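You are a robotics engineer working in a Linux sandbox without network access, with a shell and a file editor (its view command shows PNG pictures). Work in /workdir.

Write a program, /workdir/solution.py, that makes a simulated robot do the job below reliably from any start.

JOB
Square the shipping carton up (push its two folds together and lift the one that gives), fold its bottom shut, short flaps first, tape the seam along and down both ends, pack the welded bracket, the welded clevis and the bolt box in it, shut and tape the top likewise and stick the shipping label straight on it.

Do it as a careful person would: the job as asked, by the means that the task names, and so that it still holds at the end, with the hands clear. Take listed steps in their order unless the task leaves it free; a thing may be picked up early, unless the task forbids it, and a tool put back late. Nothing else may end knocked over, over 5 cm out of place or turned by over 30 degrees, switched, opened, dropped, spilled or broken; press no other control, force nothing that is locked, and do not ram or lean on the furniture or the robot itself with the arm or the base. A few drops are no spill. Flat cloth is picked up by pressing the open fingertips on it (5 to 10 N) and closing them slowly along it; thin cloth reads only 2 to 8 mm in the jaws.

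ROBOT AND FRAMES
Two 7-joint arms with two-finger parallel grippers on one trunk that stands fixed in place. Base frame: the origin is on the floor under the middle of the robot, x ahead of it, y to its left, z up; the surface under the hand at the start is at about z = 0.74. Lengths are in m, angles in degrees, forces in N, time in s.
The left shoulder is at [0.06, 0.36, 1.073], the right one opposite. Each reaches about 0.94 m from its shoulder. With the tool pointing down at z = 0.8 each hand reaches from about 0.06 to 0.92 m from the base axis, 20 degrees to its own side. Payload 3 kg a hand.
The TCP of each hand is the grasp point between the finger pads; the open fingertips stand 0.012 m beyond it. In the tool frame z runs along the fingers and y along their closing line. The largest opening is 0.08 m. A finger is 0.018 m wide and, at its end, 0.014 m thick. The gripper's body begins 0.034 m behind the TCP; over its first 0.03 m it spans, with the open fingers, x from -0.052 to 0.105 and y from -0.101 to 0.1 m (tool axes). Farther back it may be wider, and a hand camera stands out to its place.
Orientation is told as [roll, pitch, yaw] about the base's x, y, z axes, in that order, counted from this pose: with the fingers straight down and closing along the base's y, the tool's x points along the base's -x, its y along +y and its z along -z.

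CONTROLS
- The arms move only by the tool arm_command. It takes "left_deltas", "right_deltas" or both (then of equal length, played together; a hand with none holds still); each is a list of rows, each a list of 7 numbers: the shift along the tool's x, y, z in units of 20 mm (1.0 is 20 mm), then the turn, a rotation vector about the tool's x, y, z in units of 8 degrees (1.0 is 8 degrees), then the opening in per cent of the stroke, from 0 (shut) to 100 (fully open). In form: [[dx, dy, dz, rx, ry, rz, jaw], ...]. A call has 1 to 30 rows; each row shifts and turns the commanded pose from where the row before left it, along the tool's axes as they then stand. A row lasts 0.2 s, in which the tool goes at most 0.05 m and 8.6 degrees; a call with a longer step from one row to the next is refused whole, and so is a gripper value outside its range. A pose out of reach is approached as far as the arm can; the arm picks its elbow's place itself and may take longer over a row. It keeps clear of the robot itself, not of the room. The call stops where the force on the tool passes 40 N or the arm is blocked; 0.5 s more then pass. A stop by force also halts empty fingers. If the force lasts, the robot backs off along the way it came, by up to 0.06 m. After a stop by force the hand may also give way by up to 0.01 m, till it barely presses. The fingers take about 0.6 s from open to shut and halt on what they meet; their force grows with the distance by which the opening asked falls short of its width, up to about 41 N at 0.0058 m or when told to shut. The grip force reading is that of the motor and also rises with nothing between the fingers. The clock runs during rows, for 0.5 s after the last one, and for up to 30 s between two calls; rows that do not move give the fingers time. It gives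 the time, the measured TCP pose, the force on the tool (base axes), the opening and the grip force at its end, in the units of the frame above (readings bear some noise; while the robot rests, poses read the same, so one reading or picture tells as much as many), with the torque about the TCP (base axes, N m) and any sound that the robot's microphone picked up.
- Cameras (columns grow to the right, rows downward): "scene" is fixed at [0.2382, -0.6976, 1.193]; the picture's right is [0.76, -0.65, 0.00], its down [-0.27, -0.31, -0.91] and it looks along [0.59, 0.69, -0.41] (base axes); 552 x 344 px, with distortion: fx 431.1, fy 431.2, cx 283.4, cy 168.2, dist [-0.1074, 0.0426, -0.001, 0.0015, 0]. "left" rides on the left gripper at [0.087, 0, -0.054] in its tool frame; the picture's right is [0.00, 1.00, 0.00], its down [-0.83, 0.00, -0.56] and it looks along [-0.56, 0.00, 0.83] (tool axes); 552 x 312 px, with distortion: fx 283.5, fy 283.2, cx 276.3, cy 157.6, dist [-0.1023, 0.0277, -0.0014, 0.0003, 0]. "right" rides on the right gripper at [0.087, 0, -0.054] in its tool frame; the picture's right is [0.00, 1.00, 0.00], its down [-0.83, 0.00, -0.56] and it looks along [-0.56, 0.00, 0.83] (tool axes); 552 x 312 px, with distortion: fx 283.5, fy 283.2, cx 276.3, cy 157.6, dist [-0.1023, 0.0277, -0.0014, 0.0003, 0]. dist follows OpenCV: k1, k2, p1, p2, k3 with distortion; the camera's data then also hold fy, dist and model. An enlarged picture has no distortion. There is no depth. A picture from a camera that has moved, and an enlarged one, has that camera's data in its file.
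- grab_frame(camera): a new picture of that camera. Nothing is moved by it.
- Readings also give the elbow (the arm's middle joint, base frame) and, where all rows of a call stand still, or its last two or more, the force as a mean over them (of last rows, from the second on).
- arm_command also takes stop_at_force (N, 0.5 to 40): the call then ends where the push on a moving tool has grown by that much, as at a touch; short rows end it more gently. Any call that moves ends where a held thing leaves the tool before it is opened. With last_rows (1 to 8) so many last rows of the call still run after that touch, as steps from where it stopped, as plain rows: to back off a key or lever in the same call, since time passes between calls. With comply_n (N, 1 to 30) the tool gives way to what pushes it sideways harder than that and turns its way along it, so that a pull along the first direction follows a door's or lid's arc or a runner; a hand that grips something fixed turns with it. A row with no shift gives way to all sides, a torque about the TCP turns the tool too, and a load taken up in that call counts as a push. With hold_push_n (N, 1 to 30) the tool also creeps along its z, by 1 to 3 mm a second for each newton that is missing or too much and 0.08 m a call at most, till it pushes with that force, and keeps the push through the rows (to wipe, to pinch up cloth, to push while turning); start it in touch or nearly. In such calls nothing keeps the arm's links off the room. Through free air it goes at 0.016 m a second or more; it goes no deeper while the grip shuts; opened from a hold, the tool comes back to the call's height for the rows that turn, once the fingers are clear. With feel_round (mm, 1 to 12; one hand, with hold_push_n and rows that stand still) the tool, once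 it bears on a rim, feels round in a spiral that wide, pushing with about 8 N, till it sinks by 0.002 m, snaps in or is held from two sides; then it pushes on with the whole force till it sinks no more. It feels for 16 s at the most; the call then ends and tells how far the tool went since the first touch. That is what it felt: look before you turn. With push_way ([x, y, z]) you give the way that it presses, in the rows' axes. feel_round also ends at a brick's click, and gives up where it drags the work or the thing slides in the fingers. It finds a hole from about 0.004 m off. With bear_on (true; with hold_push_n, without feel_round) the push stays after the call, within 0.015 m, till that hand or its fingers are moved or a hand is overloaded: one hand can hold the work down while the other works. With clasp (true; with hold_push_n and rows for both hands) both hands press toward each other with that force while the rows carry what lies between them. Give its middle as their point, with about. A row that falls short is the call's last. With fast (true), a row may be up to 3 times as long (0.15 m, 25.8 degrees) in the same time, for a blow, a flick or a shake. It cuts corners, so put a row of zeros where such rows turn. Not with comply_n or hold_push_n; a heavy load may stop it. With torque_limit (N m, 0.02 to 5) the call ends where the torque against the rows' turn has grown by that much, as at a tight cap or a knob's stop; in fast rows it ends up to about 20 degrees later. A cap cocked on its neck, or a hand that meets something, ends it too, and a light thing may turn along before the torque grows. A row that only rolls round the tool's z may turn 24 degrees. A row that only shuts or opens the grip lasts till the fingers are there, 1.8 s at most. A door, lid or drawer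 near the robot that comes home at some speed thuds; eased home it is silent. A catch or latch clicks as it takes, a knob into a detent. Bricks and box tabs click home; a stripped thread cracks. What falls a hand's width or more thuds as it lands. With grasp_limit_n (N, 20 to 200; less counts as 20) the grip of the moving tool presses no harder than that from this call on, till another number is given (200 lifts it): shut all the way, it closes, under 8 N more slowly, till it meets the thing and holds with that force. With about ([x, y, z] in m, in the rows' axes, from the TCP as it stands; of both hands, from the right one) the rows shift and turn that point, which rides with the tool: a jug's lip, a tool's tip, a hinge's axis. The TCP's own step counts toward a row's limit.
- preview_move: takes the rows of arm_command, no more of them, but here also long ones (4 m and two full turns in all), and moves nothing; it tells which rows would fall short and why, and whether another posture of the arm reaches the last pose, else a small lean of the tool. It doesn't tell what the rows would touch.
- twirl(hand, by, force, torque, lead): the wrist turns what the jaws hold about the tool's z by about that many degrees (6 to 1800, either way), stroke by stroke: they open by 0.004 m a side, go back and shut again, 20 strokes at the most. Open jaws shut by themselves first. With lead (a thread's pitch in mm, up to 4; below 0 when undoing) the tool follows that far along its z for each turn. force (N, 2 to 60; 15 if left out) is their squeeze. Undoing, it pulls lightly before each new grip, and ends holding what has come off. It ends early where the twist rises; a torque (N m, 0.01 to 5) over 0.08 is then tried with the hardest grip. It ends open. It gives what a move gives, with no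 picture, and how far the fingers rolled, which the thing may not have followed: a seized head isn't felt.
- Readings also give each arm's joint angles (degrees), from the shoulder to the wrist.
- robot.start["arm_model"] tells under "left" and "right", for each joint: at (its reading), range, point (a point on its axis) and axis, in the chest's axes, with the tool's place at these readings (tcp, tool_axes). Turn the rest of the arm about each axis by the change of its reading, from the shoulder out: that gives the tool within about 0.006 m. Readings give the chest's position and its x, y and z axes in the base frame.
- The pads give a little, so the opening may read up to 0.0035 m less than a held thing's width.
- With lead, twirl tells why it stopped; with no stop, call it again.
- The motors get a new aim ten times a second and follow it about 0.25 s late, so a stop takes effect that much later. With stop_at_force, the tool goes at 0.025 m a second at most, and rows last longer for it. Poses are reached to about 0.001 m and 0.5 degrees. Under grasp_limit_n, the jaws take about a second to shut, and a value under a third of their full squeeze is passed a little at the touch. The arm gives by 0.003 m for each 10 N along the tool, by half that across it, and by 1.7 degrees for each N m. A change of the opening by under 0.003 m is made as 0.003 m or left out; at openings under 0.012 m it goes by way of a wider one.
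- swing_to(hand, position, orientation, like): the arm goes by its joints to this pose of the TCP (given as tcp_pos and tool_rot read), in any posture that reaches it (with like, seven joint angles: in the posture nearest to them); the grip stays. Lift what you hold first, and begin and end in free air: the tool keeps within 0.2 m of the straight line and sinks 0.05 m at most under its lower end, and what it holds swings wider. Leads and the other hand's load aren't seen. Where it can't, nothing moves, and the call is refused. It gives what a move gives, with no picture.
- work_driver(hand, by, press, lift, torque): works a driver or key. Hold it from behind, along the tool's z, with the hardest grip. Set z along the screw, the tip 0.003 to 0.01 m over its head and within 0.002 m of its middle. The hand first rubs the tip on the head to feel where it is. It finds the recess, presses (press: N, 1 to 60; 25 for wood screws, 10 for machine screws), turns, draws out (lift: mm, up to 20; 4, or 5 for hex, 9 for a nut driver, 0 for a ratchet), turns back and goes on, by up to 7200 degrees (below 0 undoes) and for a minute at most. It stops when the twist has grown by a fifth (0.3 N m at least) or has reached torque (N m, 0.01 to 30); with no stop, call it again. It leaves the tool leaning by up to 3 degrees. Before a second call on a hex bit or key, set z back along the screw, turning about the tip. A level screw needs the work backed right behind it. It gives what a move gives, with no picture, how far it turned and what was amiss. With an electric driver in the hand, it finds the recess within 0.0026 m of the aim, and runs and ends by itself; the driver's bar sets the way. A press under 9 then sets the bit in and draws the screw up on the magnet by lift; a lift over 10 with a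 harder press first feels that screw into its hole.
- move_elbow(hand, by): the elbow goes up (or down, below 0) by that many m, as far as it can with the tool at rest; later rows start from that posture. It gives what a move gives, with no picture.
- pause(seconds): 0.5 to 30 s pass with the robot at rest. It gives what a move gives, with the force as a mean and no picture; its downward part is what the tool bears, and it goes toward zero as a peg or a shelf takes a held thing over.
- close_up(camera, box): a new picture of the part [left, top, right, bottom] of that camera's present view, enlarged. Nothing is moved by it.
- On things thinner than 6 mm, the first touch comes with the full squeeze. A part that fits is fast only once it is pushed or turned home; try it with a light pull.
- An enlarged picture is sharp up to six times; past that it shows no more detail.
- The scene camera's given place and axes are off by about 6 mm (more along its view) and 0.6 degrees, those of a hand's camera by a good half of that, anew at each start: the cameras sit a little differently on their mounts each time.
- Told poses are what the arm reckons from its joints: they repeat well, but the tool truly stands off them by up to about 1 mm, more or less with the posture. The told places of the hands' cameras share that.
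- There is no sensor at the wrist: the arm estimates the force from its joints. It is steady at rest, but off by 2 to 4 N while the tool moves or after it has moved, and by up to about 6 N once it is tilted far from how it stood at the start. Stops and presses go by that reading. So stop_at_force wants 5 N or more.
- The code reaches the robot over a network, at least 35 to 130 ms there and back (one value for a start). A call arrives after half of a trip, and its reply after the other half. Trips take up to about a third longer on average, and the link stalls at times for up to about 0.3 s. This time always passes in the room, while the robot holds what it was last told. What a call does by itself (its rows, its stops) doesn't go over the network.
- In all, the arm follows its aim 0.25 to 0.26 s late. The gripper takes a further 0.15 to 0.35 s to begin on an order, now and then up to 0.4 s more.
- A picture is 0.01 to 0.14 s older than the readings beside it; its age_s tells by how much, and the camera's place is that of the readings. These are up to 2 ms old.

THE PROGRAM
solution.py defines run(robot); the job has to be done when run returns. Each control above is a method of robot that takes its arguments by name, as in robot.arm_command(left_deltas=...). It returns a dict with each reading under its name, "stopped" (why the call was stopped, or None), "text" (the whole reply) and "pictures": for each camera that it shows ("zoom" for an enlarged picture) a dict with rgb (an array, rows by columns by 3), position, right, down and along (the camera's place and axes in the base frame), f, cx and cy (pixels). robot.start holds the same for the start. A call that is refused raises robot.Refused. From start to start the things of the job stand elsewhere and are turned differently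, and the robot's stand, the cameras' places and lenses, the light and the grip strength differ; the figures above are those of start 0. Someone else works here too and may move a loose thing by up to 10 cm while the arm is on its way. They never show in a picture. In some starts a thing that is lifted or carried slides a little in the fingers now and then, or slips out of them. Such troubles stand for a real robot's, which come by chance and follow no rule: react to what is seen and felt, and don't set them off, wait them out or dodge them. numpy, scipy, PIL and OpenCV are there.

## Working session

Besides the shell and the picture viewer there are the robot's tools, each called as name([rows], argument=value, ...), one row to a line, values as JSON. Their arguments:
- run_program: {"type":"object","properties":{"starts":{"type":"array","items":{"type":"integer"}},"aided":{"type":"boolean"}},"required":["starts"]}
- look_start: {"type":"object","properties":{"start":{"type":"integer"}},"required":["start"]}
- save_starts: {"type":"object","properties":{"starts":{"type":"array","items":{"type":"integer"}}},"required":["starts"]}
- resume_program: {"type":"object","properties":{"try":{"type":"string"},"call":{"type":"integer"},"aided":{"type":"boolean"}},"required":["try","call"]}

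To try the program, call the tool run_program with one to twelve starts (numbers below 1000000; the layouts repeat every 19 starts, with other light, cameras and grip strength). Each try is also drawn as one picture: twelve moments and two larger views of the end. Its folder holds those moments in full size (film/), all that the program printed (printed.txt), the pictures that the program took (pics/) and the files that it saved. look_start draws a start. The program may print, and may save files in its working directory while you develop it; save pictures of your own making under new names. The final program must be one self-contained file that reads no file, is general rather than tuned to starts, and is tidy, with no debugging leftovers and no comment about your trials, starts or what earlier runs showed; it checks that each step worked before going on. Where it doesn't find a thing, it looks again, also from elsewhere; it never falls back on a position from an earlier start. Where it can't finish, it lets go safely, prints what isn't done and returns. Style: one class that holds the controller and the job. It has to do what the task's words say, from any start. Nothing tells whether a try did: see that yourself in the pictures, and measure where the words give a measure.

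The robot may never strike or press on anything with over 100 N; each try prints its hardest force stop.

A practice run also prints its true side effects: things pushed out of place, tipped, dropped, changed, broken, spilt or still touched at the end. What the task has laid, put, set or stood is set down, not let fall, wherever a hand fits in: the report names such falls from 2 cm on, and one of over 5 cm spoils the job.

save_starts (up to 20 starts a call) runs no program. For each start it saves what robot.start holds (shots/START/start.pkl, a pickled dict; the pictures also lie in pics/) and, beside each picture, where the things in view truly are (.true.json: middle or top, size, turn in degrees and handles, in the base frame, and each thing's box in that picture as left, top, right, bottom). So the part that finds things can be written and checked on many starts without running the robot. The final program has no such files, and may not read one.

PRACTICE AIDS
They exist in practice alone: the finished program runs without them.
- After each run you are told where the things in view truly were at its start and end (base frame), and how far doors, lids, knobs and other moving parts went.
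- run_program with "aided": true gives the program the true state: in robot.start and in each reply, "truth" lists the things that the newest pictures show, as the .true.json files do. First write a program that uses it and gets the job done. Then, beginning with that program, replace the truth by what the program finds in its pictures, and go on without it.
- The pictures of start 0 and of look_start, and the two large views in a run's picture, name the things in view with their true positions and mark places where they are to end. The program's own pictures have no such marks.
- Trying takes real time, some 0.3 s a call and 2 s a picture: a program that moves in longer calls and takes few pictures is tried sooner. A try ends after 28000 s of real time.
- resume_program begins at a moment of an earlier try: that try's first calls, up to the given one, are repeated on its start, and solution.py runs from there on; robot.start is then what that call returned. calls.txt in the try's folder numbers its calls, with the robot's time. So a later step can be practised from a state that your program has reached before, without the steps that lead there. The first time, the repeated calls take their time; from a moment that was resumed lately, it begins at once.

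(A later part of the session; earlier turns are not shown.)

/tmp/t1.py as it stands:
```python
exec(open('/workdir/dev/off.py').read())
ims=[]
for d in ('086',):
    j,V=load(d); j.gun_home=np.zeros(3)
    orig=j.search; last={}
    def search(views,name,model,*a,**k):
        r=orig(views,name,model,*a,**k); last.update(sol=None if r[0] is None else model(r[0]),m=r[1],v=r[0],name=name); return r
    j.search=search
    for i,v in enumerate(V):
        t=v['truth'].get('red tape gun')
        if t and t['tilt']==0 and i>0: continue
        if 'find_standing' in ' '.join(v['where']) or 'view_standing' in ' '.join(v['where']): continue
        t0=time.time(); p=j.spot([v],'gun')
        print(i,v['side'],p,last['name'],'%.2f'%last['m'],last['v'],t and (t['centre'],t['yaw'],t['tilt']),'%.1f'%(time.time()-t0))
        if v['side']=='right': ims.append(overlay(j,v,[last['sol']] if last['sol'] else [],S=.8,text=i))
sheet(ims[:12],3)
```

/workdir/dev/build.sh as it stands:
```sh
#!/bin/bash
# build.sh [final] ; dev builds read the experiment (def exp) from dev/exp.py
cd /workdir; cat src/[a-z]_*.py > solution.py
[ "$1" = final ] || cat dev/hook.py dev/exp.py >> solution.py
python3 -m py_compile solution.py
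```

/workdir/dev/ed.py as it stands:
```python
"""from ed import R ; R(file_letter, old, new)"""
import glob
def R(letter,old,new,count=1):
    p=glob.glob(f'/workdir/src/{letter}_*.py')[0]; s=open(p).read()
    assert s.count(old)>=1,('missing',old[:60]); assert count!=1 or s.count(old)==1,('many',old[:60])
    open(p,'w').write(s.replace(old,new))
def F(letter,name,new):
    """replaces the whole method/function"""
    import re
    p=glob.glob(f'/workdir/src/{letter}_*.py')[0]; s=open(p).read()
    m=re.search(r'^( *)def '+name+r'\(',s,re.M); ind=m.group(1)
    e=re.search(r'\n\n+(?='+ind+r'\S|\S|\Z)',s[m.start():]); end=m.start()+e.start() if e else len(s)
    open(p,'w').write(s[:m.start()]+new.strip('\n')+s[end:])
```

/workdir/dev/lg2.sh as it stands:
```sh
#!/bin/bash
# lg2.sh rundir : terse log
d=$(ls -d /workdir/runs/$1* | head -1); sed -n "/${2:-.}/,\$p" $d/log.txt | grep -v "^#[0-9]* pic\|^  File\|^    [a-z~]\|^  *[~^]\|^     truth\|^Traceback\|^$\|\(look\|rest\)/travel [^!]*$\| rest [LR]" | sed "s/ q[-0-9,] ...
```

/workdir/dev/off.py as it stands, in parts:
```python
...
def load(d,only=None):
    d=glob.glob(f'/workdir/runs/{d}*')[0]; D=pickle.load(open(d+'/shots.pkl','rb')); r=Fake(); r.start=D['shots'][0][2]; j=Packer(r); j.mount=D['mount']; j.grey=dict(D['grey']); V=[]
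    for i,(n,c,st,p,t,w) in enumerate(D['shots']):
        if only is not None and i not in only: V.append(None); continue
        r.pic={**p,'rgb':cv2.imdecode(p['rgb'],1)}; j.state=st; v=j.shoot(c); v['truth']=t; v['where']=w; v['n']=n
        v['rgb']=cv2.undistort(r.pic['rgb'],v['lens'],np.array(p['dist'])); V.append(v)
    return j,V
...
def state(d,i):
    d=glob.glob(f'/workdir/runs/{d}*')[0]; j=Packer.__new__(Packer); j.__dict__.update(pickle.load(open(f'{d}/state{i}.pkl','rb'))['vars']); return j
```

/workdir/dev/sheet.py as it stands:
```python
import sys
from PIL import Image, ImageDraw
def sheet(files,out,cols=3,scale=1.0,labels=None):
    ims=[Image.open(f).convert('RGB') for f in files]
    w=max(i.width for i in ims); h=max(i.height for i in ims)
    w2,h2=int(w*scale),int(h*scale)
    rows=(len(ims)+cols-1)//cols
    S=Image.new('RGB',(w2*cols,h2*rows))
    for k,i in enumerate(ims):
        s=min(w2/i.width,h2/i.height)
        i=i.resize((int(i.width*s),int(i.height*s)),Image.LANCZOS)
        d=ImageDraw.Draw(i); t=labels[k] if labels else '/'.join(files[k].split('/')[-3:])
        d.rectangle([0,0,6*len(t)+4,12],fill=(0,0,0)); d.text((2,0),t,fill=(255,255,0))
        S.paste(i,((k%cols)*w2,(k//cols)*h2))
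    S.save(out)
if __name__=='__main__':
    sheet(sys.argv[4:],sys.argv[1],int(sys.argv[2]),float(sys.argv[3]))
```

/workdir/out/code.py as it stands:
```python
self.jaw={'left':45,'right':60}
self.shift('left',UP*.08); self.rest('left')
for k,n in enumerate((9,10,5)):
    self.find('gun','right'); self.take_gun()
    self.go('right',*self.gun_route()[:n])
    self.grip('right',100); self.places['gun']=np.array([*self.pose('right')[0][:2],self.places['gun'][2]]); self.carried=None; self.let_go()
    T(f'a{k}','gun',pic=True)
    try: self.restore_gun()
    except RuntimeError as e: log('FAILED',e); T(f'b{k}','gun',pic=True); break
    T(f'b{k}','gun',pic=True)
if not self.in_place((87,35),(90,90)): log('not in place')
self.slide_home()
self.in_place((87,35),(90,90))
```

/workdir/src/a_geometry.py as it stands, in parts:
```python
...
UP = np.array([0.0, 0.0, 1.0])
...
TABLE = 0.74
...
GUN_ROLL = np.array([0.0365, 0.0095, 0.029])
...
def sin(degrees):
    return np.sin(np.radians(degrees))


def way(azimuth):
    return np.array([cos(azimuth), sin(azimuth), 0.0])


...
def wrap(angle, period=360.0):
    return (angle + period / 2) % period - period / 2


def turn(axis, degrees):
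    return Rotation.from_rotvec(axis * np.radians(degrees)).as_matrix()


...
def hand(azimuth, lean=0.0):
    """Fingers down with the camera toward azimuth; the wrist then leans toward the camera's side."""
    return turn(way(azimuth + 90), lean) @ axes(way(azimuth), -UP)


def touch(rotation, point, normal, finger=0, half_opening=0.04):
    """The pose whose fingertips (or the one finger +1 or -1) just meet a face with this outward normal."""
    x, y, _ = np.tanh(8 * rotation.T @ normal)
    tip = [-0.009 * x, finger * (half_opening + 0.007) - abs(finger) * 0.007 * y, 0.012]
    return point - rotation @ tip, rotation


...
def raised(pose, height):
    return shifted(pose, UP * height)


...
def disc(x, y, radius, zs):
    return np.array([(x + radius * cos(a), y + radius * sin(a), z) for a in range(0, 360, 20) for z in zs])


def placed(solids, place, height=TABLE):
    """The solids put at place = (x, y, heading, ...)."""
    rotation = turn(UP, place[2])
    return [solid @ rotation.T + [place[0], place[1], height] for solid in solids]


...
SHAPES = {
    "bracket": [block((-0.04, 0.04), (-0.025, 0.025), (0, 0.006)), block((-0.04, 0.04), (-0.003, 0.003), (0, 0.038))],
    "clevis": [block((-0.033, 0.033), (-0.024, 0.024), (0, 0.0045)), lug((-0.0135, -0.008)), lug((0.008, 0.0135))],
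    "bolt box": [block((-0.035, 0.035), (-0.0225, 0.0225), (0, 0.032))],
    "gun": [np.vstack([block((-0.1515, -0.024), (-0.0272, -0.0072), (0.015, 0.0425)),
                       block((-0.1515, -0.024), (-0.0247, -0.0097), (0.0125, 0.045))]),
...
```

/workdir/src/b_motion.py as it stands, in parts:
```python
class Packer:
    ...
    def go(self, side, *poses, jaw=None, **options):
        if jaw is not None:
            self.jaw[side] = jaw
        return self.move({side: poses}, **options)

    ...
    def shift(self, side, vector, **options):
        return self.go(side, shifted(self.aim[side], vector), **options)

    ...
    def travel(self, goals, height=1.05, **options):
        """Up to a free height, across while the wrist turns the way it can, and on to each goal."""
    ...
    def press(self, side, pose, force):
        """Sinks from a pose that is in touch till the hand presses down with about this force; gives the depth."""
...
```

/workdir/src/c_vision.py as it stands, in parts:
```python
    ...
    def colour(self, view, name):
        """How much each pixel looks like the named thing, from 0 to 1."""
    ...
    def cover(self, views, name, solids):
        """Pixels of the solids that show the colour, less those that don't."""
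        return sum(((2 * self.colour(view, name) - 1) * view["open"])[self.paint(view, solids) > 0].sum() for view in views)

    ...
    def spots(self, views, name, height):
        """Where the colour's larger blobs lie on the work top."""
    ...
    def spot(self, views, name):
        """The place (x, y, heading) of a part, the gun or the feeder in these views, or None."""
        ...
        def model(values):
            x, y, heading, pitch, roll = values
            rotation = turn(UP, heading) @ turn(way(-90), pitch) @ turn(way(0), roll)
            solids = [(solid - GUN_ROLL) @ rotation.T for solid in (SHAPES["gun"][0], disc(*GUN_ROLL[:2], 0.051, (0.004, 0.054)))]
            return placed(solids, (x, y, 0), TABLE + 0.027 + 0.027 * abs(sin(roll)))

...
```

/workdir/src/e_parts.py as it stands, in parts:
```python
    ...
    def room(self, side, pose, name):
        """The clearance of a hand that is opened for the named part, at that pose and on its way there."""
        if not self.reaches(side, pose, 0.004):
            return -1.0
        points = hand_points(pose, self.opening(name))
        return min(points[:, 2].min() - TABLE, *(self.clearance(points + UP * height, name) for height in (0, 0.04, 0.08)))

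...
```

resume_program(try="082_start191", call=108, aided=true)

```text
start 191: the program ran to its end; ended at 389 s after 128 calls; force stops 0; side effects: none; picture: runs/087_start191/film.png
truly, at the start (base frame, m): shipping carton middle [0.743, -0.088, 0.742], turned -95.0 degrees; welded bracket middle [0.848, 0.288, 0.759], turned -32.0 degrees; shipping carton inside top [0.699, -0.083, 0.818], turned -95.0 degrees; welded clevis middle [0.751, 0.363, 0.759], turned -174.0 degrees; bolt box middle [0.693, 0.172, 0.756], turned 154.0 degrees; shipping label middle [0.893, 0.136, 0.815], turned -80.0 degrees; shipping carton back bottom flap middle [0.64, -0.228, 0.751], turned to 0.0 degrees (shut 90.0, open 0.0); shipping carton back wall middle [0.729, -0.237, 0.751], turned to 178.0 degrees (shut 90.0, open 0.0); shipping carton right wall middle [0.726, -0.272, 0.744], turned to 2.0 degrees (shut 90.0, open 0.0); shipping carton front bottom flap middle [0.655, -0.079, 0.742], turned to 0.0 degrees (shut 90.0, open 0.0); shipping carton left bottom flap middle [0.662, -0.045, 0.748], turned to 0.0 degrees (shut 90.0, open 0.0); shipping carton back top flap middle [0.817, -0.245, 0.751], turned to 0.0 degrees (shut 90.0, open 0.0); shipping carton left wall middle [0.747, -0.053, 0.748], turned to 2.0 degrees (shut 90.0, open 0.0); shipping carton front top flap middle [0.832, -0.096, 0.742], turned to 0.0 degrees (shut 90.0, open 0.0); shipping carton left top flap middle [0.831, -0.061, 0.748], turned to 0.0 degrees (shut 90.0, open 0.0)
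truly, at the end (base frame, m): shipping carton middle [0.657, -0.265, 0.866], turned -8.0 degrees; welded bracket middle [0.848, 0.288, 0.759], turned -32.0 degrees; welded clevis middle [0.751, 0.363, 0.759], turned -174.0 degrees; bolt box middle [0.624, 0.276, 0.756], turned -160.0 degrees; shipping label middle [0.893, 0.136, 0.815], turned -80.0 degrees; shipping carton back bottom flap middle [0.68, -0.143, 0.941], turned to 51.7 degrees (shut 90.0, open 0.0); shipping carton front bottom flap middle [0.661, -0.234, 0.94], turned to 52.6 degrees (shut 90.0, open 0.0); shipping carton right bottom flap middle [0.743, -0.197, 0.914], turned to 88.7 degrees (shut 90.0, open 0.0); shipping carton left bottom flap middle [0.597, -0.18, 0.914], turned to 88.7 degrees (shut 90.0, open 0.0); shipping carton back wall middle [0.684, -0.113, 0.866], turned to 92.5 degrees (shut 90.0, open 0.0); shipping carton right wall middle [0.781, -0.204, 0.866], turned to 87.5 degrees (shut 90.0, open 0.0); shipping carton left wall middle [0.559, -0.174, 0.866], turned to 87.5 degrees (shut 90.0, open 0.0); red tape gun middle [0.745, -0.326, 0.827], turned 166.0 degrees; shipping carton back top flap middle [0.684, -0.114, 0.778], turned to 0.6 degrees (shut 90.0, open 0.0); shipping carton front top flap middle [0.657, -0.264, 0.778], turned to 1.2 degrees (shut 90.0, open 0.0); shipping carton right top flap middle [0.781, -0.204, 0.782], turned to -0.0 degrees (shut 90.0, open 0.0)
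truly, parts that move: shipping carton back bottom flap turns from 90 (shut) to 0 (open) degrees: 0 at the start, 0 to 90.3 on the way, 51.7 at the end; shipping carton back wall turns from 90 (shut) to 0 (open) degrees: 178 at the start, 92.3 to 178 on the way, 92.5 at the end; shipping carton right wall turns from 90 (shut) to 0 (open) degrees: 2 at the start, 2 to 87.7 on the way, 87.5 at the end; shipping carton front bottom flap turns from 90 (shut) to 0 (open) degrees: 0 at the start, 0 to 90.3 on the way, 52.6 at the end; shipping carton left bottom flap turns from 90 (shut) to 0 (open) degrees: 0 at the start, 0 to 90 on the way, 88.7 at the end; shipping carton back top flap turns from 90 (shut) to 0 (open) degrees: 0 at the start, 0 to 0.6 on the way, 0.6 at the end; shipping carton left wall turns from 90 (shut) to 0 (open) degrees: 2 at the start, 2 to 87.7 on the way, 87.5 at the end; shipping carton front top flap turns from 90 (shut) to 0 (open) degrees: 0 at the start, 0 to 4.1 on the way, 1.2 at the end
```

```bash
cd /workdir; dev/lg2.sh 087 | grep -v "let_go\|press\|grip_handle\|take_gun" | cut -c1-150; python3 dev/sheet.py out/a.png 3 0.8 runs/087*/v_*.png
```

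```text
#109 197 L 598,-182,1004 F2,2,-1 w36.1
 >> spot gun [ 0.8167 -0.5017 -17.1557] match 0.78 truth ([0.817, -0.503, 0.769], -17.0, 0)
#118 222 R 813,-344,964 F1,-1,-2 w21.8g32
#119 223 grip R 813,-344,965 F2,-3,1 w80.1
 !! LET GO NoneType: None
 T a0 ([0.652, -0.269, 0.866], -9.0, 90) {} [([0.745, -0.326, 0.827], 166.0, 90)]
 >> spot gun [ 0.7471 -0.3113 -187.9041] match 0.49 truth ([0.745, -0.326, 0.827], 166.0, 90)
 >> spot gun [ 0.7478 -0.3121 -188.8893] match 0.54 truth ([0.745, -0.326, 0.827], 166.0, 90)
 !! LET GO nt call last):
RuntimeError: the tape gun lies out of reach
 >> spot gun [ 0.7511 -0.3138 -188.824 ] match 0.57 truth ([0.745, -0.326, 0.827], 166.0, 90)
 !! LET GO nt call last):
RuntimeError: the tape gun lies out of reach
 >> spot gun [ 0.749 -0.3134 -189.073 ] match 0.57 truth ([0.745, -0.326, 0.827], 166.0, 90)
 !! LET GO nt call last):
RuntimeError: the tape gun lies out of reach
 >> spot gun [ 0.7513 -0.3138 -189.0495] match 0.60 truth ([0.745, -0.326, 0.827], 166.0, 90)
 !! LET GO nt call last):
RuntimeError: the tape gun lies out of reach
 >> spot gun [ 0.7499 -0.314 -189.4162] match 0.59 truth ([0.745, -0.326, 0.827], 166.0, 90)
 !! LET GO nt call last):
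RuntimeError: the tape gun lies out of reach
 >> spot gun [ 0.7497 -0.313 -188.8889] match 0.57 truth ([0.745, -0.326, 0.827], 166.0, 90)
 !! LET GO nt call last):
RuntimeError: the tape gun lies out of reach
 >> spot gun [ 0.7497 -0.3136 -189.1965] match 0.57 truth ([0.745, -0.326, 0.827], 166.0, 90)
 !! LET GO nt call last):
RuntimeError: the tape gun lies out of reach
 >> spot gun [ 0.7496 -0.3125 -188.5781] match 0.55 truth ([0.745, -0.326, 0.827], 166.0, 90)
 !! LET GO nt call last):
RuntimeError: the tape gun lies out of reach
 >> spot gun [ 0.7487 -0.3134 -189.0959] match 0.56 truth ([0.745, -0.326, 0.827], 166.0, 90)
FAILED the tape gun lies out of reach
 T b0 ([0.652, -0.269, 0.866], -9.0, 90) {} [([0.745, -0.326, 0.827], 166.0, 90)]
 >> find_standing ((87, 35), (90, 90)) [ 0.6664 -0.1931 -9.3305 87.4013] [82.6033 73.7416 81.8798 54.013 ] match 0.78
#227 372 clasp_walls/travel L 703,23,1037 F0,0,0 w47.9 R 631,-412,1036 F1,-0,0 w47.9
#228 375 slide_home/clasp_walls L 685,-85,896 F3,2,-1 w47.9 R 649,-302,895 F-1,-1,3 w47.9
#229 377 slide_home/clasp_walls L 684,-102,895 F2,10,-1 w47.9 R 652,-285,894 F-1,-9,2 w47.9
#230 378 slide_home L 685,-98,896 F3,10,-3 w47.9 R 657,-282,896 F-0,-11,2 w47.9
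#231 380 slide_home/unclasp L 687,-76,897 F1,0,-3 w47.9 R 654,-304,897 F0,-3,1 w47.9
#232 381 slide_home/unclasp L 690,-46,1046 F3,0,-3 w47.9 R 650,-333,1046 F2,-3,2 w47.9
#233 384 slide_home L 702,30,1036 F1,-0,-2 w47.9 R 640,-408,1036 F2,0,1 w47.9
 >> find_standing ((87, 35), (90, 90)) [ 0.67 -0.1881 -8.0592 87.389 ] [87.7225 52.4719 86.7371 53.8405] match 0.83
```

```bash
cd /workdir/dev; python3 - <<'EOF'
from ed import *
F('f','drag_gun','''
    def drag_gun(self):
        """Presses two fingertips on the roll and slides the gun toward its place; True if it stood on edge and is tipped over."""
        def stroke(azimuth, lean):
            poses = [touch(hand(azimuth + spin * (t - 0.5) * (lean == 0), lean), start + (goal - start) * [t * t, t, 0], UP)
                     for t in np.linspace(0, 1, 9)]
            return list(takewhile(lambda pose: self.room("right", pose, "gun") > 0.002, poses))

        roll = GUN_ROLL + [0.015 * ("gun" in self.tipped), 0, 0.029]
        start, goal = (placed([roll], place)[0] for place in (self.places["gun"], self.gun_home))
        spin = np.clip(wrap(self.gun_home[2] - self.places["gun"][2]), -100, 100) * (np.linalg.norm(goal - start) < 0.12)
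        poses = max((stroke(*each) for each in ((200, 0), (270, 0), (200, 25), (240, 25), (270, 25), (375, -55), (350, -55))), key=len)
        if len(poses) < 2:
            raise RuntimeError("the tape gun lies out of reach")
        self.jaw["right"] = 50
        self.travel({"right": raised(poses[0], 0.07)})
        self.go("right", raised(poses[0], -0.012), stop_at_force=6)
        top = self.aim["right"][0][2] - poses[0][0][2]
        top -= self.press("right", self.aim["right"], 9)
        self.go("right", *[raised(pose, top) for pose in poses], step=0.012)
        self.places["gun"] = self.places["gun"] + [*(poses[-1][0] - poses[0][0])[:2], 0]
        if top > 0.025:
            self.shift("right", way(wrap(self.places["gun"][2], 180) - 90) * 0.06 - UP * 0.005, step=0.01)
        self.shift("right", UP * 0.06)
        return top > 0.025
''')
R('a','''from contextlib import suppress
''','''from contextlib import suppress
from itertools import takewhile
''')
EOF
cd ..; dev/build.sh; python3 - <<'EOF'
exec(open('/workdir/dev/off.py').read())
j=state('082_start191',3); j.tipped={'gun'}; j.gun_home=np.array([.8167,-.5017,-17]); j.places['gun']=np.array([.7497,-.313,-189.])
roll = GUN_ROLL + [0.015, 0, 0.029]
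start, goal = (placed([roll], place)[0] for place in (j.places["gun"], j.gun_home))
for az,lean in ((200, 0), (270, 0), (200, 25), (240, 25), (270, 25), (375, -55), (350, -55)):
    print(az,lean,[round(j.room('right',touch(hand(az,lean),start + (goal - start) * [t * t, t, 0], UP),'gun'),3) for t in np.linspace(0,1,9)])
EOF
```

```text
200 0 [np.float64(-0.062), np.float64(-0.038), np.float64(-0.016), np.float64(0.006), np.float64(0.028), np.float64(0.048), np.float64(0.058), np.float64(0.058), -1.0]
270 0 [np.float64(-0.017), np.float64(0.007), np.float64(0.029), np.float64(0.051), np.float64(0.058), np.float64(0.058), np.float64(0.058), np.float64(0.058), -1.0]
200 25 [np.float64(-0.056), np.float64(-0.032), np.float64(-0.009), np.float64(0.013), np.float64(0.034), np.float64(0.055), np.float64(0.058), np.float64(0.058), np.float64(0.058)]
240 25 [np.float64(-0.008), np.float64(0.015), np.float64(0.038), np.float64(0.058), np.float64(0.058), np.float64(0.058), np.float64(0.058), np.float64(0.058), -1.0]
270 25 [np.float64(0.002), np.float64(0.026), np.float64(0.049), np.float64(0.058), np.float64(0.058), np.float64(0.058), np.float64(0.058), -1.0, -1.0]
375 -55 [-1.0, -1.0, -1.0, -1.0, -1.0, -1.0, -1.0, -1.0, -1.0]
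350 -55 [np.float64(-0.067), np.float64(-0.043), np.float64(-0.021), np.float64(0.001), np.float64(0.023), np.float64(0.043), np.float64(0.054), np.float64(0.054), np.float64(0.054)]
```

```bash
cd /workdir/dev; python3 - <<'EOF'
from ed import *
R('f','''self.room("right", pose, "gun") > 0.002''','''self.room("right", pose, "gun") > -0.005''')
R('f','''self.travel({"right": raised(poses[0], 0.07)})
        self.go("right", raised(poses[0], -0.012)''','''self.travel({"right": raised(poses[0], 0.07)}, 0.97)
        self.go("right", raised(poses[0], -0.012)''')
EOF
cd ..; sed -i '/^if not self.in_place/,$d' out/code.py; dev/build.sh
```

```text
(no output)
```

resume_program(try="082_start191", call=108, aided=true)

```text
start 191: the program ran to its end; ended at 254 s after 34 calls; force stops 0; side effects: none; picture: runs/088_start191/film.png
truly, at the start (base frame, m): shipping carton middle [0.743, -0.088, 0.742], turned -95.0 degrees; welded bracket middle [0.848, 0.288, 0.759], turned -32.0 degrees; shipping carton inside top [0.699, -0.083, 0.818], turned -95.0 degrees; welded clevis middle [0.751, 0.363, 0.759], turned -174.0 degrees; bolt box middle [0.693, 0.172, 0.756], turned 154.0 degrees; shipping label middle [0.893, 0.136, 0.815], turned -80.0 degrees; shipping carton back bottom flap middle [0.64, -0.228, 0.751], turned to 0.0 degrees (shut 90.0, open 0.0); shipping carton back wall middle [0.729, -0.237, 0.751], turned to 178.0 degrees (shut 90.0, open 0.0); shipping carton right wall middle [0.726, -0.272, 0.744], turned to 2.0 degrees (shut 90.0, open 0.0); shipping carton front bottom flap middle [0.655, -0.079, 0.742], turned to 0.0 degrees (shut 90.0, open 0.0); shipping carton left bottom flap middle [0.662, -0.045, 0.748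], turned to 0.0 degrees (shut 90.0, open 0.0); shipping carton back top flap middle [0.817, -0.245, 0.751], turned to 0.0 degrees (shut 90.0, open 0.0); shipping carton left wall middle [0.747, -0.053, 0.748], turned to 2.0 degrees (shut 90.0, open 0.0); shipping carton front top flap middle [0.832, -0.096, 0.742], turned to 0.0 degrees (shut 90.0, open 0.0); shipping carton left top flap middle [0.831, -0.061, 0.748], turned to 0.0 degrees (shut 90.0, open 0.0)
truly, at the end (base frame, m): shipping carton middle [0.652, -0.269, 0.866], turned -9.0 degrees; welded bracket middle [0.848, 0.288, 0.759], turned -32.0 degrees; shipping carton inside top [0.664, -0.193, 0.911], turned -9.0 degrees; welded clevis middle [0.751, 0.363, 0.759], turned -174.0 degrees; bolt box middle [0.624, 0.276, 0.756], turned -160.0 degrees; shipping label middle [0.893, 0.136, 0.815], turned -80.0 degrees; shipping carton front bottom flap middle [0.657, -0.239, 0.94], turned to 52.7 degrees (shut 90.0, open 0.0); shipping carton left bottom flap middle [0.594, -0.183, 0.914], turned to 88.7 degrees (shut 90.0, open 0.0); shipping carton right bottom flap middle [0.74, -0.203, 0.914], turned to 88.7 degrees (shut 90.0, open 0.0); shipping carton back bottom flap middle [0.677, -0.148, 0.941], turned to 51.8 degrees (shut 90.0, open 0.0); shipping carton left wall middle [0.556, -0.176, 0.866], turned to 87.7 degrees (shut 90.0, open 0.0); shipping carton right wall middle [0.777, -0.211, 0.866], turned to 87.7 degrees (shut 90.0, open 0.0); shipping carton back wall middle [0.682, -0.118, 0.866], turned to 92.3 degrees (shut 90.0, open 0.0); shipping carton front top flap middle [0.652, -0.268, 0.778], turned to 1.5 degrees (shut 90.0, open 0.0); red tape gun middle [0.87, -0.352, 0.789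], turned 168.0 degrees; shipping carton left top flap middle [0.556, -0.176, 0.782], turned to 0.0 degrees (shut 90.0, open 0.0)
truly, parts that move: shipping carton back bottom flap turns from 90 (shut) to 0 (open) degrees: 0 at the start, 0 to 90.3 on the way, 51.8 at the end; shipping carton back wall turns from 90 (shut) to 0 (open) degrees: 178 at the start, 92.3 to 178 on the way, 92.3 at the end; shipping carton right wall turns from 90 (shut) to 0 (open) degrees: 2 at the start, 2 to 87.7 on the way, 87.7 at the end; shipping carton front bottom flap turns from 90 (shut) to 0 (open) degrees: 0 at the start, 0 to 90.3 on the way, 52.7 at the end; shipping carton left bottom flap turns from 90 (shut) to 0 (open) degrees: 0 at the start, 0 to 90 on the way, 88.7 at the end; shipping carton back top flap turns from 90 (shut) to 0 (open) degrees: 0 at the start, 0 to 0 on the way, 0 at the end; shipping carton left wall turns from 90 (shut) to 0 (open) degrees: 2 at the start, 2 to 87.7 on the way, 87.7 at the end; shipping carton front top flap turns from 90 (shut) to 0 (open) degrees: 0 at the start, 0 to 4.1 on the way, 1.5 at the end
```

```bash
cd /workdir; dev/lg2.sh 088 | grep -v "let_go\|press\|grip_handle\|take_gun\|LET GO\|turn_gun_over" | sed 's/(right hand).*asked//' | cut -c1-130 | uniq | head -70
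```

```text
#109 197 L 598,-182,1004 F2,2,-1 w36.1
 >> spot gun [ 0.8168 -0.5013 -17.071 ] match 0.80 truth ([0.817, -0.503, 0.769], -17.0, 0)
#118 222 R 812,-344,965 F1,-1,-2 w21.8g32
#119 223 grip R 813,-344,964 F2,-2,1 w80.1
 T a0 ([0.652, -0.269, 0.866], -9.0, 90) {} []
 >> spot gun [ 0.8673 -0.3331 166.2353] match 0.52 truth ([0.87, -0.352, 0.789], 168.0, 90)
 >> spot gun None match 0.31 truth ([0.87, -0.352, 0.789], 168.0, 90)
 >> spot gun [ 0.8694 -0.3349 164.8715] match 0.38 truth ([0.87, -0.352, 0.789], 168.0, 90)
 >> spot gun None match 0.34 truth ([0.87, -0.352, 0.789], 168.0, 90)
 >> spot gun [ 0.869 -0.3361 165.4646] match 0.47 truth ([0.87, -0.352, 0.789], 168.0, 90)
FAILED the gun can't be made out
 T b0 ([0.652, -0.269, 0.866], -9.0, 90) {} [([0.87, -0.352, 0.789], 168.0, 90)]
```

```bash
cd /workdir/dev; python3 - <<'EOF'
from ed import *
R('c','''if match < 0.35 or self.cover(views, "gun", model(values)[:1]) < 0:''','''if match < 0.25 or self.cover(views, "gun", model(values)[:1]) < 100:''')
EOF
cd ..; sed -i "s/for d in ('086',)/for d in sys.argv[1:]/; s/; sheet/\nsheet/" /tmp/t1.py; python3 /tmp/t1.py 088 | grep right | cut -c1-150; dev/build.sh
```

```text
0 right [  0.8168  -0.5013 -17.071 ] gun 0.80 [  0.8168  -0.5013 -17.071 ] ([0.817, -0.503, 0.769], -17.0, 0) 0.1
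1 right [  0.8673  -0.3331 166.2353] gun or tape 0.52 [  0.8296  -0.3337 166.2353   2.7956  90.    ] ([0.87, -0.352, 0.789], 168.0, 90) 0.9
2 right [  0.8665  -0.3192 161.4803] gun or tape 0.31 [  0.8289  -0.3166 161.4803   5.2123  90.    ] ([0.87, -0.352, 0.789], 168.0, 90) 0.8
4 right [  0.8694  -0.335  165.6686] gun or tape 0.44 [  0.8317  -0.3352 165.6686  21.4158 -90.    ] ([0.87, -0.352, 0.789], 168.0, 90) 0.7
5 right [  0.867   -0.3187 160.8732] gun or tape 0.34 [  0.8294  -0.3157 160.8732   4.9172  90.    ] ([0.87, -0.352, 0.789], 168.0, 90) 0.8
7 right [  0.8694  -0.3351 165.8583] gun or tape 0.50 [  0.8317  -0.3354 165.8583  21.4084 -90.    ] ([0.87, -0.352, 0.789], 168.0, 90) 1.0
```

View /workdir/out/a.png

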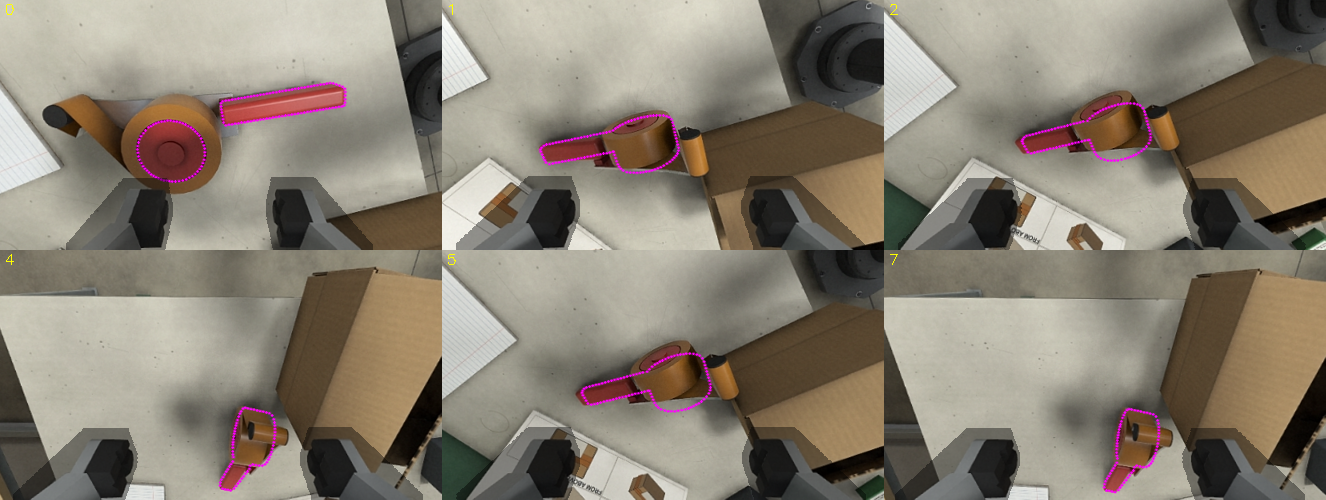

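```bash
cd /workdir/dev; python3 - <<'EOF'
from ed import *
R('c','''        guesses = [(*point[:2], heading, *lie) for point in self.spots(views, "tape", TABLE + 0.05) for heading in range(-180, 180, 15)
                   for lie in ((0, 180), (7, 90), (21, -90), (-15, -90), (-50, -90))]
        values, match = self.search(views, "gun or tape", model, guesses, (0.03, 0.03, 20, 10, 0.01), 6)
''','''        places = [(*point[:2], heading) for point in self.spots(views, "tape", TABLE + 0.05) for heading in range(-180, 180, 15)]
        values, match = max((self.search(views, "gun or tape", model, [(*place, *lie) for place in places], (0.03, 0.03, 20, 3, 0.01))
                             for lie in ((0, 180), (7, 90), (21, -90), (-5, -90), (-50, -90))), key=lambda found: found[1])
''')
EOF
cd ..; sed -i "s/last.update(sol/(name!=last.get('name') or r[1]>last['m']) and last.update(sol/; s/t0=time.time();/last.clear(); t0=time.time();/" /tmp/t1.py; python3 /tmp/t1.py 088 087 086 | grep right | cut -c1-150 | awk 'NR<9 || NR>16'; dev/build.sh
```

```text
0 right [  0.8168  -0.5013 -17.071 ] gun 0.80 [  0.8168  -0.5013 -17.071 ] ([0.817, -0.503, 0.769], -17.0, 0) 0.1
1 right [  0.8681  -0.3355 165.1838] gun or tape 0.56 [  0.8304  -0.3354 165.1838  20.5832 -90.    ] ([0.87, -0.352, 0.789], 168.0, 90) 1.4
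2 right [  0.8643  -0.3341 163.6623] gun or tape 0.48 [  0.8266  -0.3329 163.6623  19.043  -90.    ] ([0.87, -0.352, 0.789], 168.0, 90) 1.4
4 right [  0.8693  -0.335  165.6557] gun or tape 0.44 [  0.8315  -0.3352 165.6557  21.351  -90.    ] ([0.87, -0.352, 0.789], 168.0, 90) 1.4
5 right [  0.864   -0.3329 162.929 ] gun or tape 0.36 [  0.8263  -0.3313 162.929   18.7328 -90.    ] ([0.87, -0.352, 0.789], 168.0, 90) 1.2
7 right [  0.8694  -0.3357 166.1062] gun or tape 0.56 [  0.8317  -0.3361 166.1062  21.4268 -90.    ] ([0.87, -0.352, 0.789], 168.0, 90) 1.4
0 right [  0.8167  -0.5017 -17.1557] gun 0.78 [  0.8167  -0.5017 -17.1557] ([0.817, -0.503, 0.769], -17.0, 0) 0.1
1 right [  0.727   -0.3188 155.9887] gun or tape 0.30 [  0.6898  -0.3127 155.9887 -45.9409 -90.    ] ([0.745, -0.326, 0.827], 166.0, 90) 1.0
10 right [  0.7341  -0.3034 179.2119] gun or tape 0.32 [  0.6975  -0.3124 179.2119 -11.2842 -90.    ] ([0.745, -0.326, 0.827], 166.0, 90) 1.0
0 right [  0.8168  -0.5013 -17.071 ] gun 0.80 [  0.8168  -0.5013 -17.071 ] ([0.817, -0.503, 0.769], -17.0, 0) 0.1
1 right None gun or tape 0.00 [  0.7689  -0.5743  90.       0.     180.    ] ([0.693, -0.536, 0.767], -17.0, 175) 1.2
2 right None gun or tape 0.21 [  0.7001  -0.568  196.9042   7.0457  90.    ] ([0.693, -0.536, 0.767], -17.0, 175) 1.0
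3 right [  0.6902  -0.5542 -17.0842] gun or tape 0.55 [  0.7279  -0.5559 -17.0842   1.3607 180.0001] ([0.693, -0.536, 0.767], -17.0, 175) 1.1
4 right [  0.8126  -0.5533 -18.0108] gun or tape 0.55 [  0.8502  -0.5556 -18.0108   3.0702 180.0001] ([0.815, -0.535, 0.767], -17.0, 176) 1.2
10 right None gun or tape 0.65 [  0.7526  -0.3261 -78.1379   6.9464  90.    ] ([0.759, -0.327, 0.827], 168.0, 90) 1.2
12 right [  0.8086  -0.32   167.6672] gun or tape 0.67 [  0.7709  -0.3215 167.6672 -49.4376 -90.    ] ([0.759, -0.327, 0.827], 168.0, 90) 1.3
14 right None gun or tape 0.20 [  0.671   -0.306  165.5544   7.1782  90.    ] None 1.0
16 right None gun or tape 0.22 [  0.718   -0.303  111.7767  20.9443 -90.    ] None 1.2
17 right [   0.7841   -0.3252 -197.6234] gun or tape 0.69 [   0.7465   -0.3232 -197.6234  -50.6249  -90.    ] ([0.759, -0.327, 0.827], 168.0, 90) 1.1
18 right None gun or tape 0.52 [  0.6699  -0.322  167.7479 -44.8355 -90.    ] ([0.759, -0.327, 0.827], 168.0, 90) 1.4
```

resume_program(try="082_start191", call=108, aided=true)

```text
start 191: the program ran to its end; ended at 276 s after 45 calls; force stops 0; side effects: none; picture: runs/089_start191/film.png
truly, at the start (base frame, m): shipping carton middle [0.743, -0.088, 0.742], turned -95.0 degrees; welded bracket middle [0.848, 0.288, 0.759], turned -32.0 degrees; shipping carton inside top [0.699, -0.083, 0.818], turned -95.0 degrees; welded clevis middle [0.751, 0.363, 0.759], turned -174.0 degrees; bolt box middle [0.693, 0.172, 0.756], turned 154.0 degrees; shipping label middle [0.893, 0.136, 0.815], turned -80.0 degrees; shipping carton back bottom flap middle [0.64, -0.228, 0.751], turned to 0.0 degrees (shut 90.0, open 0.0); shipping carton back wall middle [0.729, -0.237, 0.751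], turned to 178.0 degrees (shut 90.0, open 0.0); shipping carton right wall middle [0.726, -0.272, 0.744], turned to 2.0 degrees (shut 90.0, open 0.0); shipping carton front bottom flap middle [0.655, -0.079, 0.742], turned to 0.0 degrees (shut 90.0, open 0.0); shipping carton left bottom flap middle [0.662, -0.045, 0.748], turned to 0.0 degrees (shut 90.0, open 0.0); shipping carton back top flap middle [0.817, -0.245, 0.751], turned to 0.0 degrees (shut 90.0, open 0.0); shipping carton left wall middle [0.747, -0.053, 0.748], turned to 2.0 degrees (shut 90.0, open 0.0); shipping carton front top flap middle [0.832, -0.096, 0.742], turned to 0.0 degrees (shut 90.0, open 0.0); shipping carton left top flap middle [0.831, -0.061, 0.748], turned to 0.0 degrees (shut 90.0, open 0.0)
truly, at the end (base frame, m): shipping carton middle [0.652, -0.269, 0.866], turned -9.0 degrees; welded bracket middle [0.848, 0.288, 0.759], turned -32.0 degrees; welded clevis middle [0.751, 0.363, 0.759], turned -174.0 degrees; bolt box middle [0.624, 0.276, 0.756], turned -160.0 degrees; shipping label middle [0.893, 0.136, 0.815], turned -80.0 degrees; shipping carton front bottom flap middle [0.656, -0.239, 0.94], turned to 52.7 degrees (shut 90.0, open 0.0); shipping carton right bottom flap middle [0.74, -0.204, 0.914], turned to 88.7 degrees (shut 90.0, open 0.0); shipping carton left bottom flap middle [0.594, -0.183, 0.914], turned to 88.7 degrees (shut 90.0, open 0.0); shipping carton back bottom flap middle [0.677, -0.148, 0.941], turned to 51.8 degrees (shut 90.0, open 0.0); shipping carton right wall middle [0.777, -0.211, 0.866], turned to 87.7 degrees (shut 90.0, open 0.0); shipping carton front top flap middle [0.652, -0.268, 0.778], turned to 1.5 degrees (shut 90.0, open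 0.0); red tape gun middle [0.838, -0.592, 0.767], turned -163.0 degrees; shipping carton back wall middle [0.682, -0.118, 0.866], turned to 92.3 degrees (shut 90.0, open 0.0); shipping carton left wall middle [0.556, -0.176, 0.866], turned to 87.7 degrees (shut 90.0, open 0.0); label feeder middle [0.919, 0.141, 0.777], turned -80.0 degrees; shipping carton right top flap middle [0.777, -0.211, 0.782], turned to -0.0 degrees (shut 90.0, open 0.0)
truly, parts that move: shipping carton back bottom flap turns from 90 (shut) to 0 (open) degrees: 0 at the start, 0 to 90.3 on the way, 51.8 at the end; shipping carton back wall turns from 90 (shut) to 0 (open) degrees: 178 at the start, 92.3 to 178 on the way, 92.3 at the end; shipping carton right wall turns from 90 (shut) to 0 (open) degrees: 2 at the start, 2 to 87.7 on the way, 87.7 at the end; shipping carton front bottom flap turns from 90 (shut) to 0 (open) degrees: 0 at the start, 0 to 90.3 on the way, 52.7 at the end; shipping carton left bottom flap turns from 90 (shut) to 0 (open) degrees: 0 at the start, 0 to 90 on the way, 88.7 at the end; shipping carton back top flap turns from 90 (shut) to 0 (open) degrees: 0 at the start, 0 to 0.6 on the way, 0.6 at the end; shipping carton left wall turns from 90 (shut) to 0 (open) degrees: 2 at the start, 2 to 87.7 on the way, 87.7 at the end; shipping carton front top flap turns from 90 (shut) to 0 (open) degrees: 0 at the start, 0 to 4.1 on the way, 1.5 at the end
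```

```bash
cd /workdir; dev/lg2.sh 089 | grep -v "let_go\|press\|grip_handle\|take_gun\|LET GO\|turn_gun_over/\|drag_gun/travel" | sed 's/!! stopped.*asked//; s/match //; s/ >> spot gun//' | cut -c1-120 | uniq | head -70
```

```text
#109 197 L 598,-182,1004 F2,2,-1 w36.1
 [ 0.8169 -0.5015 -17.1143] 0.78 truth ([0.817, -0.503, 0.769], -17.0, 0)
#118 222 R 813,-344,965 F1,-1,-2 w21.8g31
#119 223 grip R 813,-344,965 F2,-2,2 w80.1
 T a0 ([0.652, -0.269, 0.866], -9.0, 90) {} []
 [ 0.8388 -0.3323 161.5015] 0.27 truth ([0.847, -0.352, 0.789], 166.0, 90)
#133 244 step/drag_gun R 787,-323,865 F3,-2,3 w40.0 
#136 249 step/drag_gun R 818,-434,861 F0,1,4 w39.8
#137 251 step/drag_gun R 801,-494,863 F1,-2,13 w40.0
#138 252 step/drag_gun R 800,-493,916 F1,-1,-0 w40.0
 None 0.00 truth ([0.838, -0.592, 0.767], -163.0, 176)
 None 0.35 truth None
 None 0.23 truth ([0.838, -0.592, 0.767], -163.0, 176)
 None 0.15 truth None
 None 0.27 truth ([0.838, -0.592, 0.767], -163.0, 176)
FAILED the gun isn't to be seen
 T b0 ([0.652, -0.269, 0.866], -9.0, 90) {} [([0.838, -0.592, 0.767], -163.0, 176)]
```

```bash
cd /workdir; python3 /tmp/t1.py 089 | grep right | cut -c1-150
```

```text
0 right [  0.8169  -0.5015 -17.1143] gun 0.78 [  0.8169  -0.5015 -17.1143] ([0.817, -0.503, 0.769], -17.0, 0) 0.1
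1 right [  0.8388  -0.3323 161.5015] gun or tape 0.41 [  0.8011  -0.3298 161.5015  17.8312 -90.    ] ([0.847, -0.352, 0.789], 166.0, 90) 0.9
2 right None gun or tape 0.12 [  0.7401   0.1719 -76.0657   7.1126  90.    ] ([0.838, -0.592, 0.767], -163.0, 176) 1.0
4 right None gun or tape 0.35 [   0.7736   -0.5853 -112.4246  -49.9936  -90.    ] None 1.3
6 right None gun or tape 0.36 [   0.7891   -0.5996 -162.0664    0.2622  180.    ] ([0.838, -0.592, 0.767], -163.0, 176) 1.1
8 right None gun or tape 0.37 [  0.7832  -0.5428  81.1598   0.7312 180.    ] None 1.4
10 right None gun or tape 0.27 [  0.7869  -0.5829  -9.974  -49.7086 -90.    ] ([0.838, -0.592, 0.767], -163.0, 176) 1.2
```

View /workdir/out/a.png

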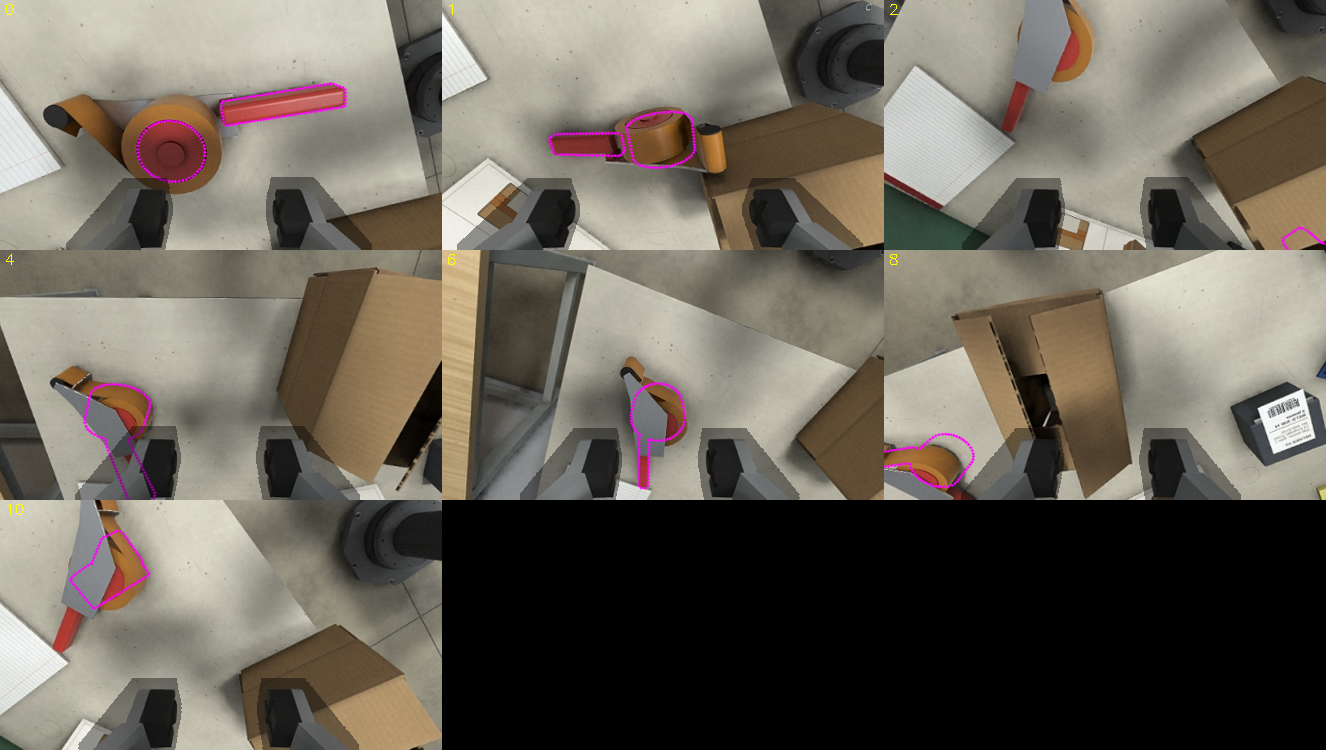

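```bash
cd /workdir/dev; python3 - <<'EOF'
from ed import *
F('c','spot_fallen_gun','''
    def spot_fallen_gun(self, views):
        """The place of a gun that lies upturned or stands on edge, told as if it lay hub up with its roll there."""
        def model(values):
            x, y, heading, pitch, roll = values
            solids = [SHAPES["gun"][0], disc(*GUN_ROLL[:2], 0.051, (0.006, 0.054))]
            if roll > 135:  # The side plate hides these ends.
                solids = [np.clip(solid, [-1, least_v, -1], [most_u, 1, 1]) for solid, least_v, most_u in zip(solids, (-1, 0.016), (-0.045, 1))]
            rotation = turn(UP, heading) @ turn(way(-90), pitch) @ turn(way(0), roll)
            return placed([(solid - GUN_ROLL) @ rotation.T for solid in solids], (x, y, 0), TABLE + 0.027 * (1 + abs(sin(roll))))

        def guesses(lie):
            handles = {heading: model((0, 0, heading, *lie))[0].mean(axis=0) for heading in range(-180, 180, 10)}
            return [(*(point - handle)[:2], heading, *lie)
                    for point in self.spots(views, "gun", handles[0][2], 1.15) for heading, handle in handles.items()]

        for view in views:
            view["gun or tape"] = np.maximum(self.colour(view, "gun"), self.colour(view, "tape"))
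        fits = [self.search(views, "gun or tape", model, guesses(lie), (0.03, 0.03, 20, 3, 0.01))
                for lie in ((0, 180), (7, 90), (21, -90), (-5, -90), (-50, -90))]
        fits = [(values, match) for values, match in fits if match > 0.3
                and min(self.cover(views, name, [solid]) for name, solid in zip(("gun", "gun or tape"), model(values))) > 50]
        if not fits:
            return None
        values = max(fits, key=lambda found: found[1] * self.cover(views, "gun or tape", model(found[0])))[0]
        self.tipped.add("gun")
        return np.array([*(values[:2] - (turn(UP, values[2]) @ GUN_ROLL)[:2]), values[2]])
''')
R('c','def spots(self, views, name, height):','def spots(self, views, name, height, farthest=1.0):')
R('c','if 0.45 < point[0] < 1.0 and','if 0.45 < point[0] < farthest and')
R('d','0.26 if self.gun_home is None else 0.38','0.26 if self.gun_home is None else 0.42')
R('f','''        self.places["gun"] = self.places["gun"] + [*(poses[-1][0] - poses[0][0])[:2], 0]
        if top > 0.025:
            self.shift("right", way(wrap(self.places["gun"][2], 180) - 90) * 0.06 - UP * 0.005, step=0.01)
        self.shift("right", UP * 0.06)
''','''        if top > 0.025:
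            self.shift("right", way(wrap(self.places["gun"][2], 180) - 90) * 0.06 - UP * 0.005, step=0.01)
        self.places["gun"] = self.places["gun"] + [*(self.aim["right"][0] - poses[0][0])[:2], 0]
        self.shift("right", UP * 0.06)
''')
EOF
cd ..; cat > /tmp/t1.py <<'EOF'
exec(open('/workdir/dev/off.py').read())
for d in sys.argv[1:]:
    j,V=load(d); j.gun_home=np.zeros(3); seen=[]
    for i,v in enumerate(V):
        t=v['truth'].get('red tape gun')
        if v['side']!='right' or (t and t['tilt']==0) or 'standing' in ' '.join(v['where']): continue
        if d=='087' and i>2: continue
        t0=time.time(); p=j.spot([v],'gun')
        print(d,i,p if p is None else p.round(3),'gun' in j.tipped,t and (t['centre'],t['yaw'],t['tilt']),'%.1f'%(time.time()-t0))
EOF
python3 /tmp/t1.py 089 088 087 086; dev/build.sh
```

```text
089 1 [  0.845  -0.336 163.479] True ([0.847, -0.352, 0.789], 166.0, 90) 1.4
089 2 [   0.835   -0.571 -164.309] True ([0.838, -0.592, 0.767], -163.0, 176) 1.6
089 4 None False None 1.2
089 6 [   0.832   -0.571 -164.483] True ([0.838, -0.592, 0.767], -163.0, 176) 1.4
089 8 None False None 1.7
089 10 [   0.832   -0.57  -164.906] True ([0.838, -0.592, 0.767], -163.0, 176) 1.5
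088 1 [   0.868   -0.337 -194.204] True ([0.87, -0.352, 0.789], 168.0, 90) 1.8
088 2 [  0.867  -0.336 164.916] True ([0.87, -0.352, 0.789], 168.0, 90) 1.7
088 4 [  0.869  -0.338 167.226] True ([0.87, -0.352, 0.789], 168.0, 90) 1.8
088 5 [  0.868  -0.336 165.258] True ([0.87, -0.352, 0.789], 168.0, 90) 1.9
088 7 [  0.869  -0.337 167.379] True ([0.87, -0.352, 0.789], 168.0, 90) 1.9
087 1 [  0.769  -0.321 160.959] True ([0.745, -0.326, 0.827], 166.0, 90) 1.9
087 2 [  0.773  -0.318 164.539] True ([0.745, -0.326, 0.827], 166.0, 90) 1.7
086 1 None False ([0.693, -0.536, 0.767], -17.0, 175) 1.4
086 2 [  0.686  -0.556 -16.717] True ([0.693, -0.536, 0.767], -17.0, 175) 1.7
086 3 [  0.689  -0.555 -17.558] True ([0.693, -0.536, 0.767], -17.0, 175) 1.7
086 4 [  0.812  -0.554 -18.065] True ([0.815, -0.535, 0.767], -17.0, 176) 1.8
086 10 None False ([0.759, -0.327, 0.827], 168.0, 90) 1.4
086 12 [  0.778  -0.32  168.36 ] True ([0.759, -0.327, 0.827], 168.0, 90) 1.8
086 14 None False None 1.4
086 16 None False None 1.2
086 17 [ 0.99  -0.054 39.751] True ([0.759, -0.327, 0.827], 168.0, 90) 1.7
086 18 [   0.762   -0.305 -172.727] True ([0.759, -0.327, 0.827], 168.0, 90) 1.2
```

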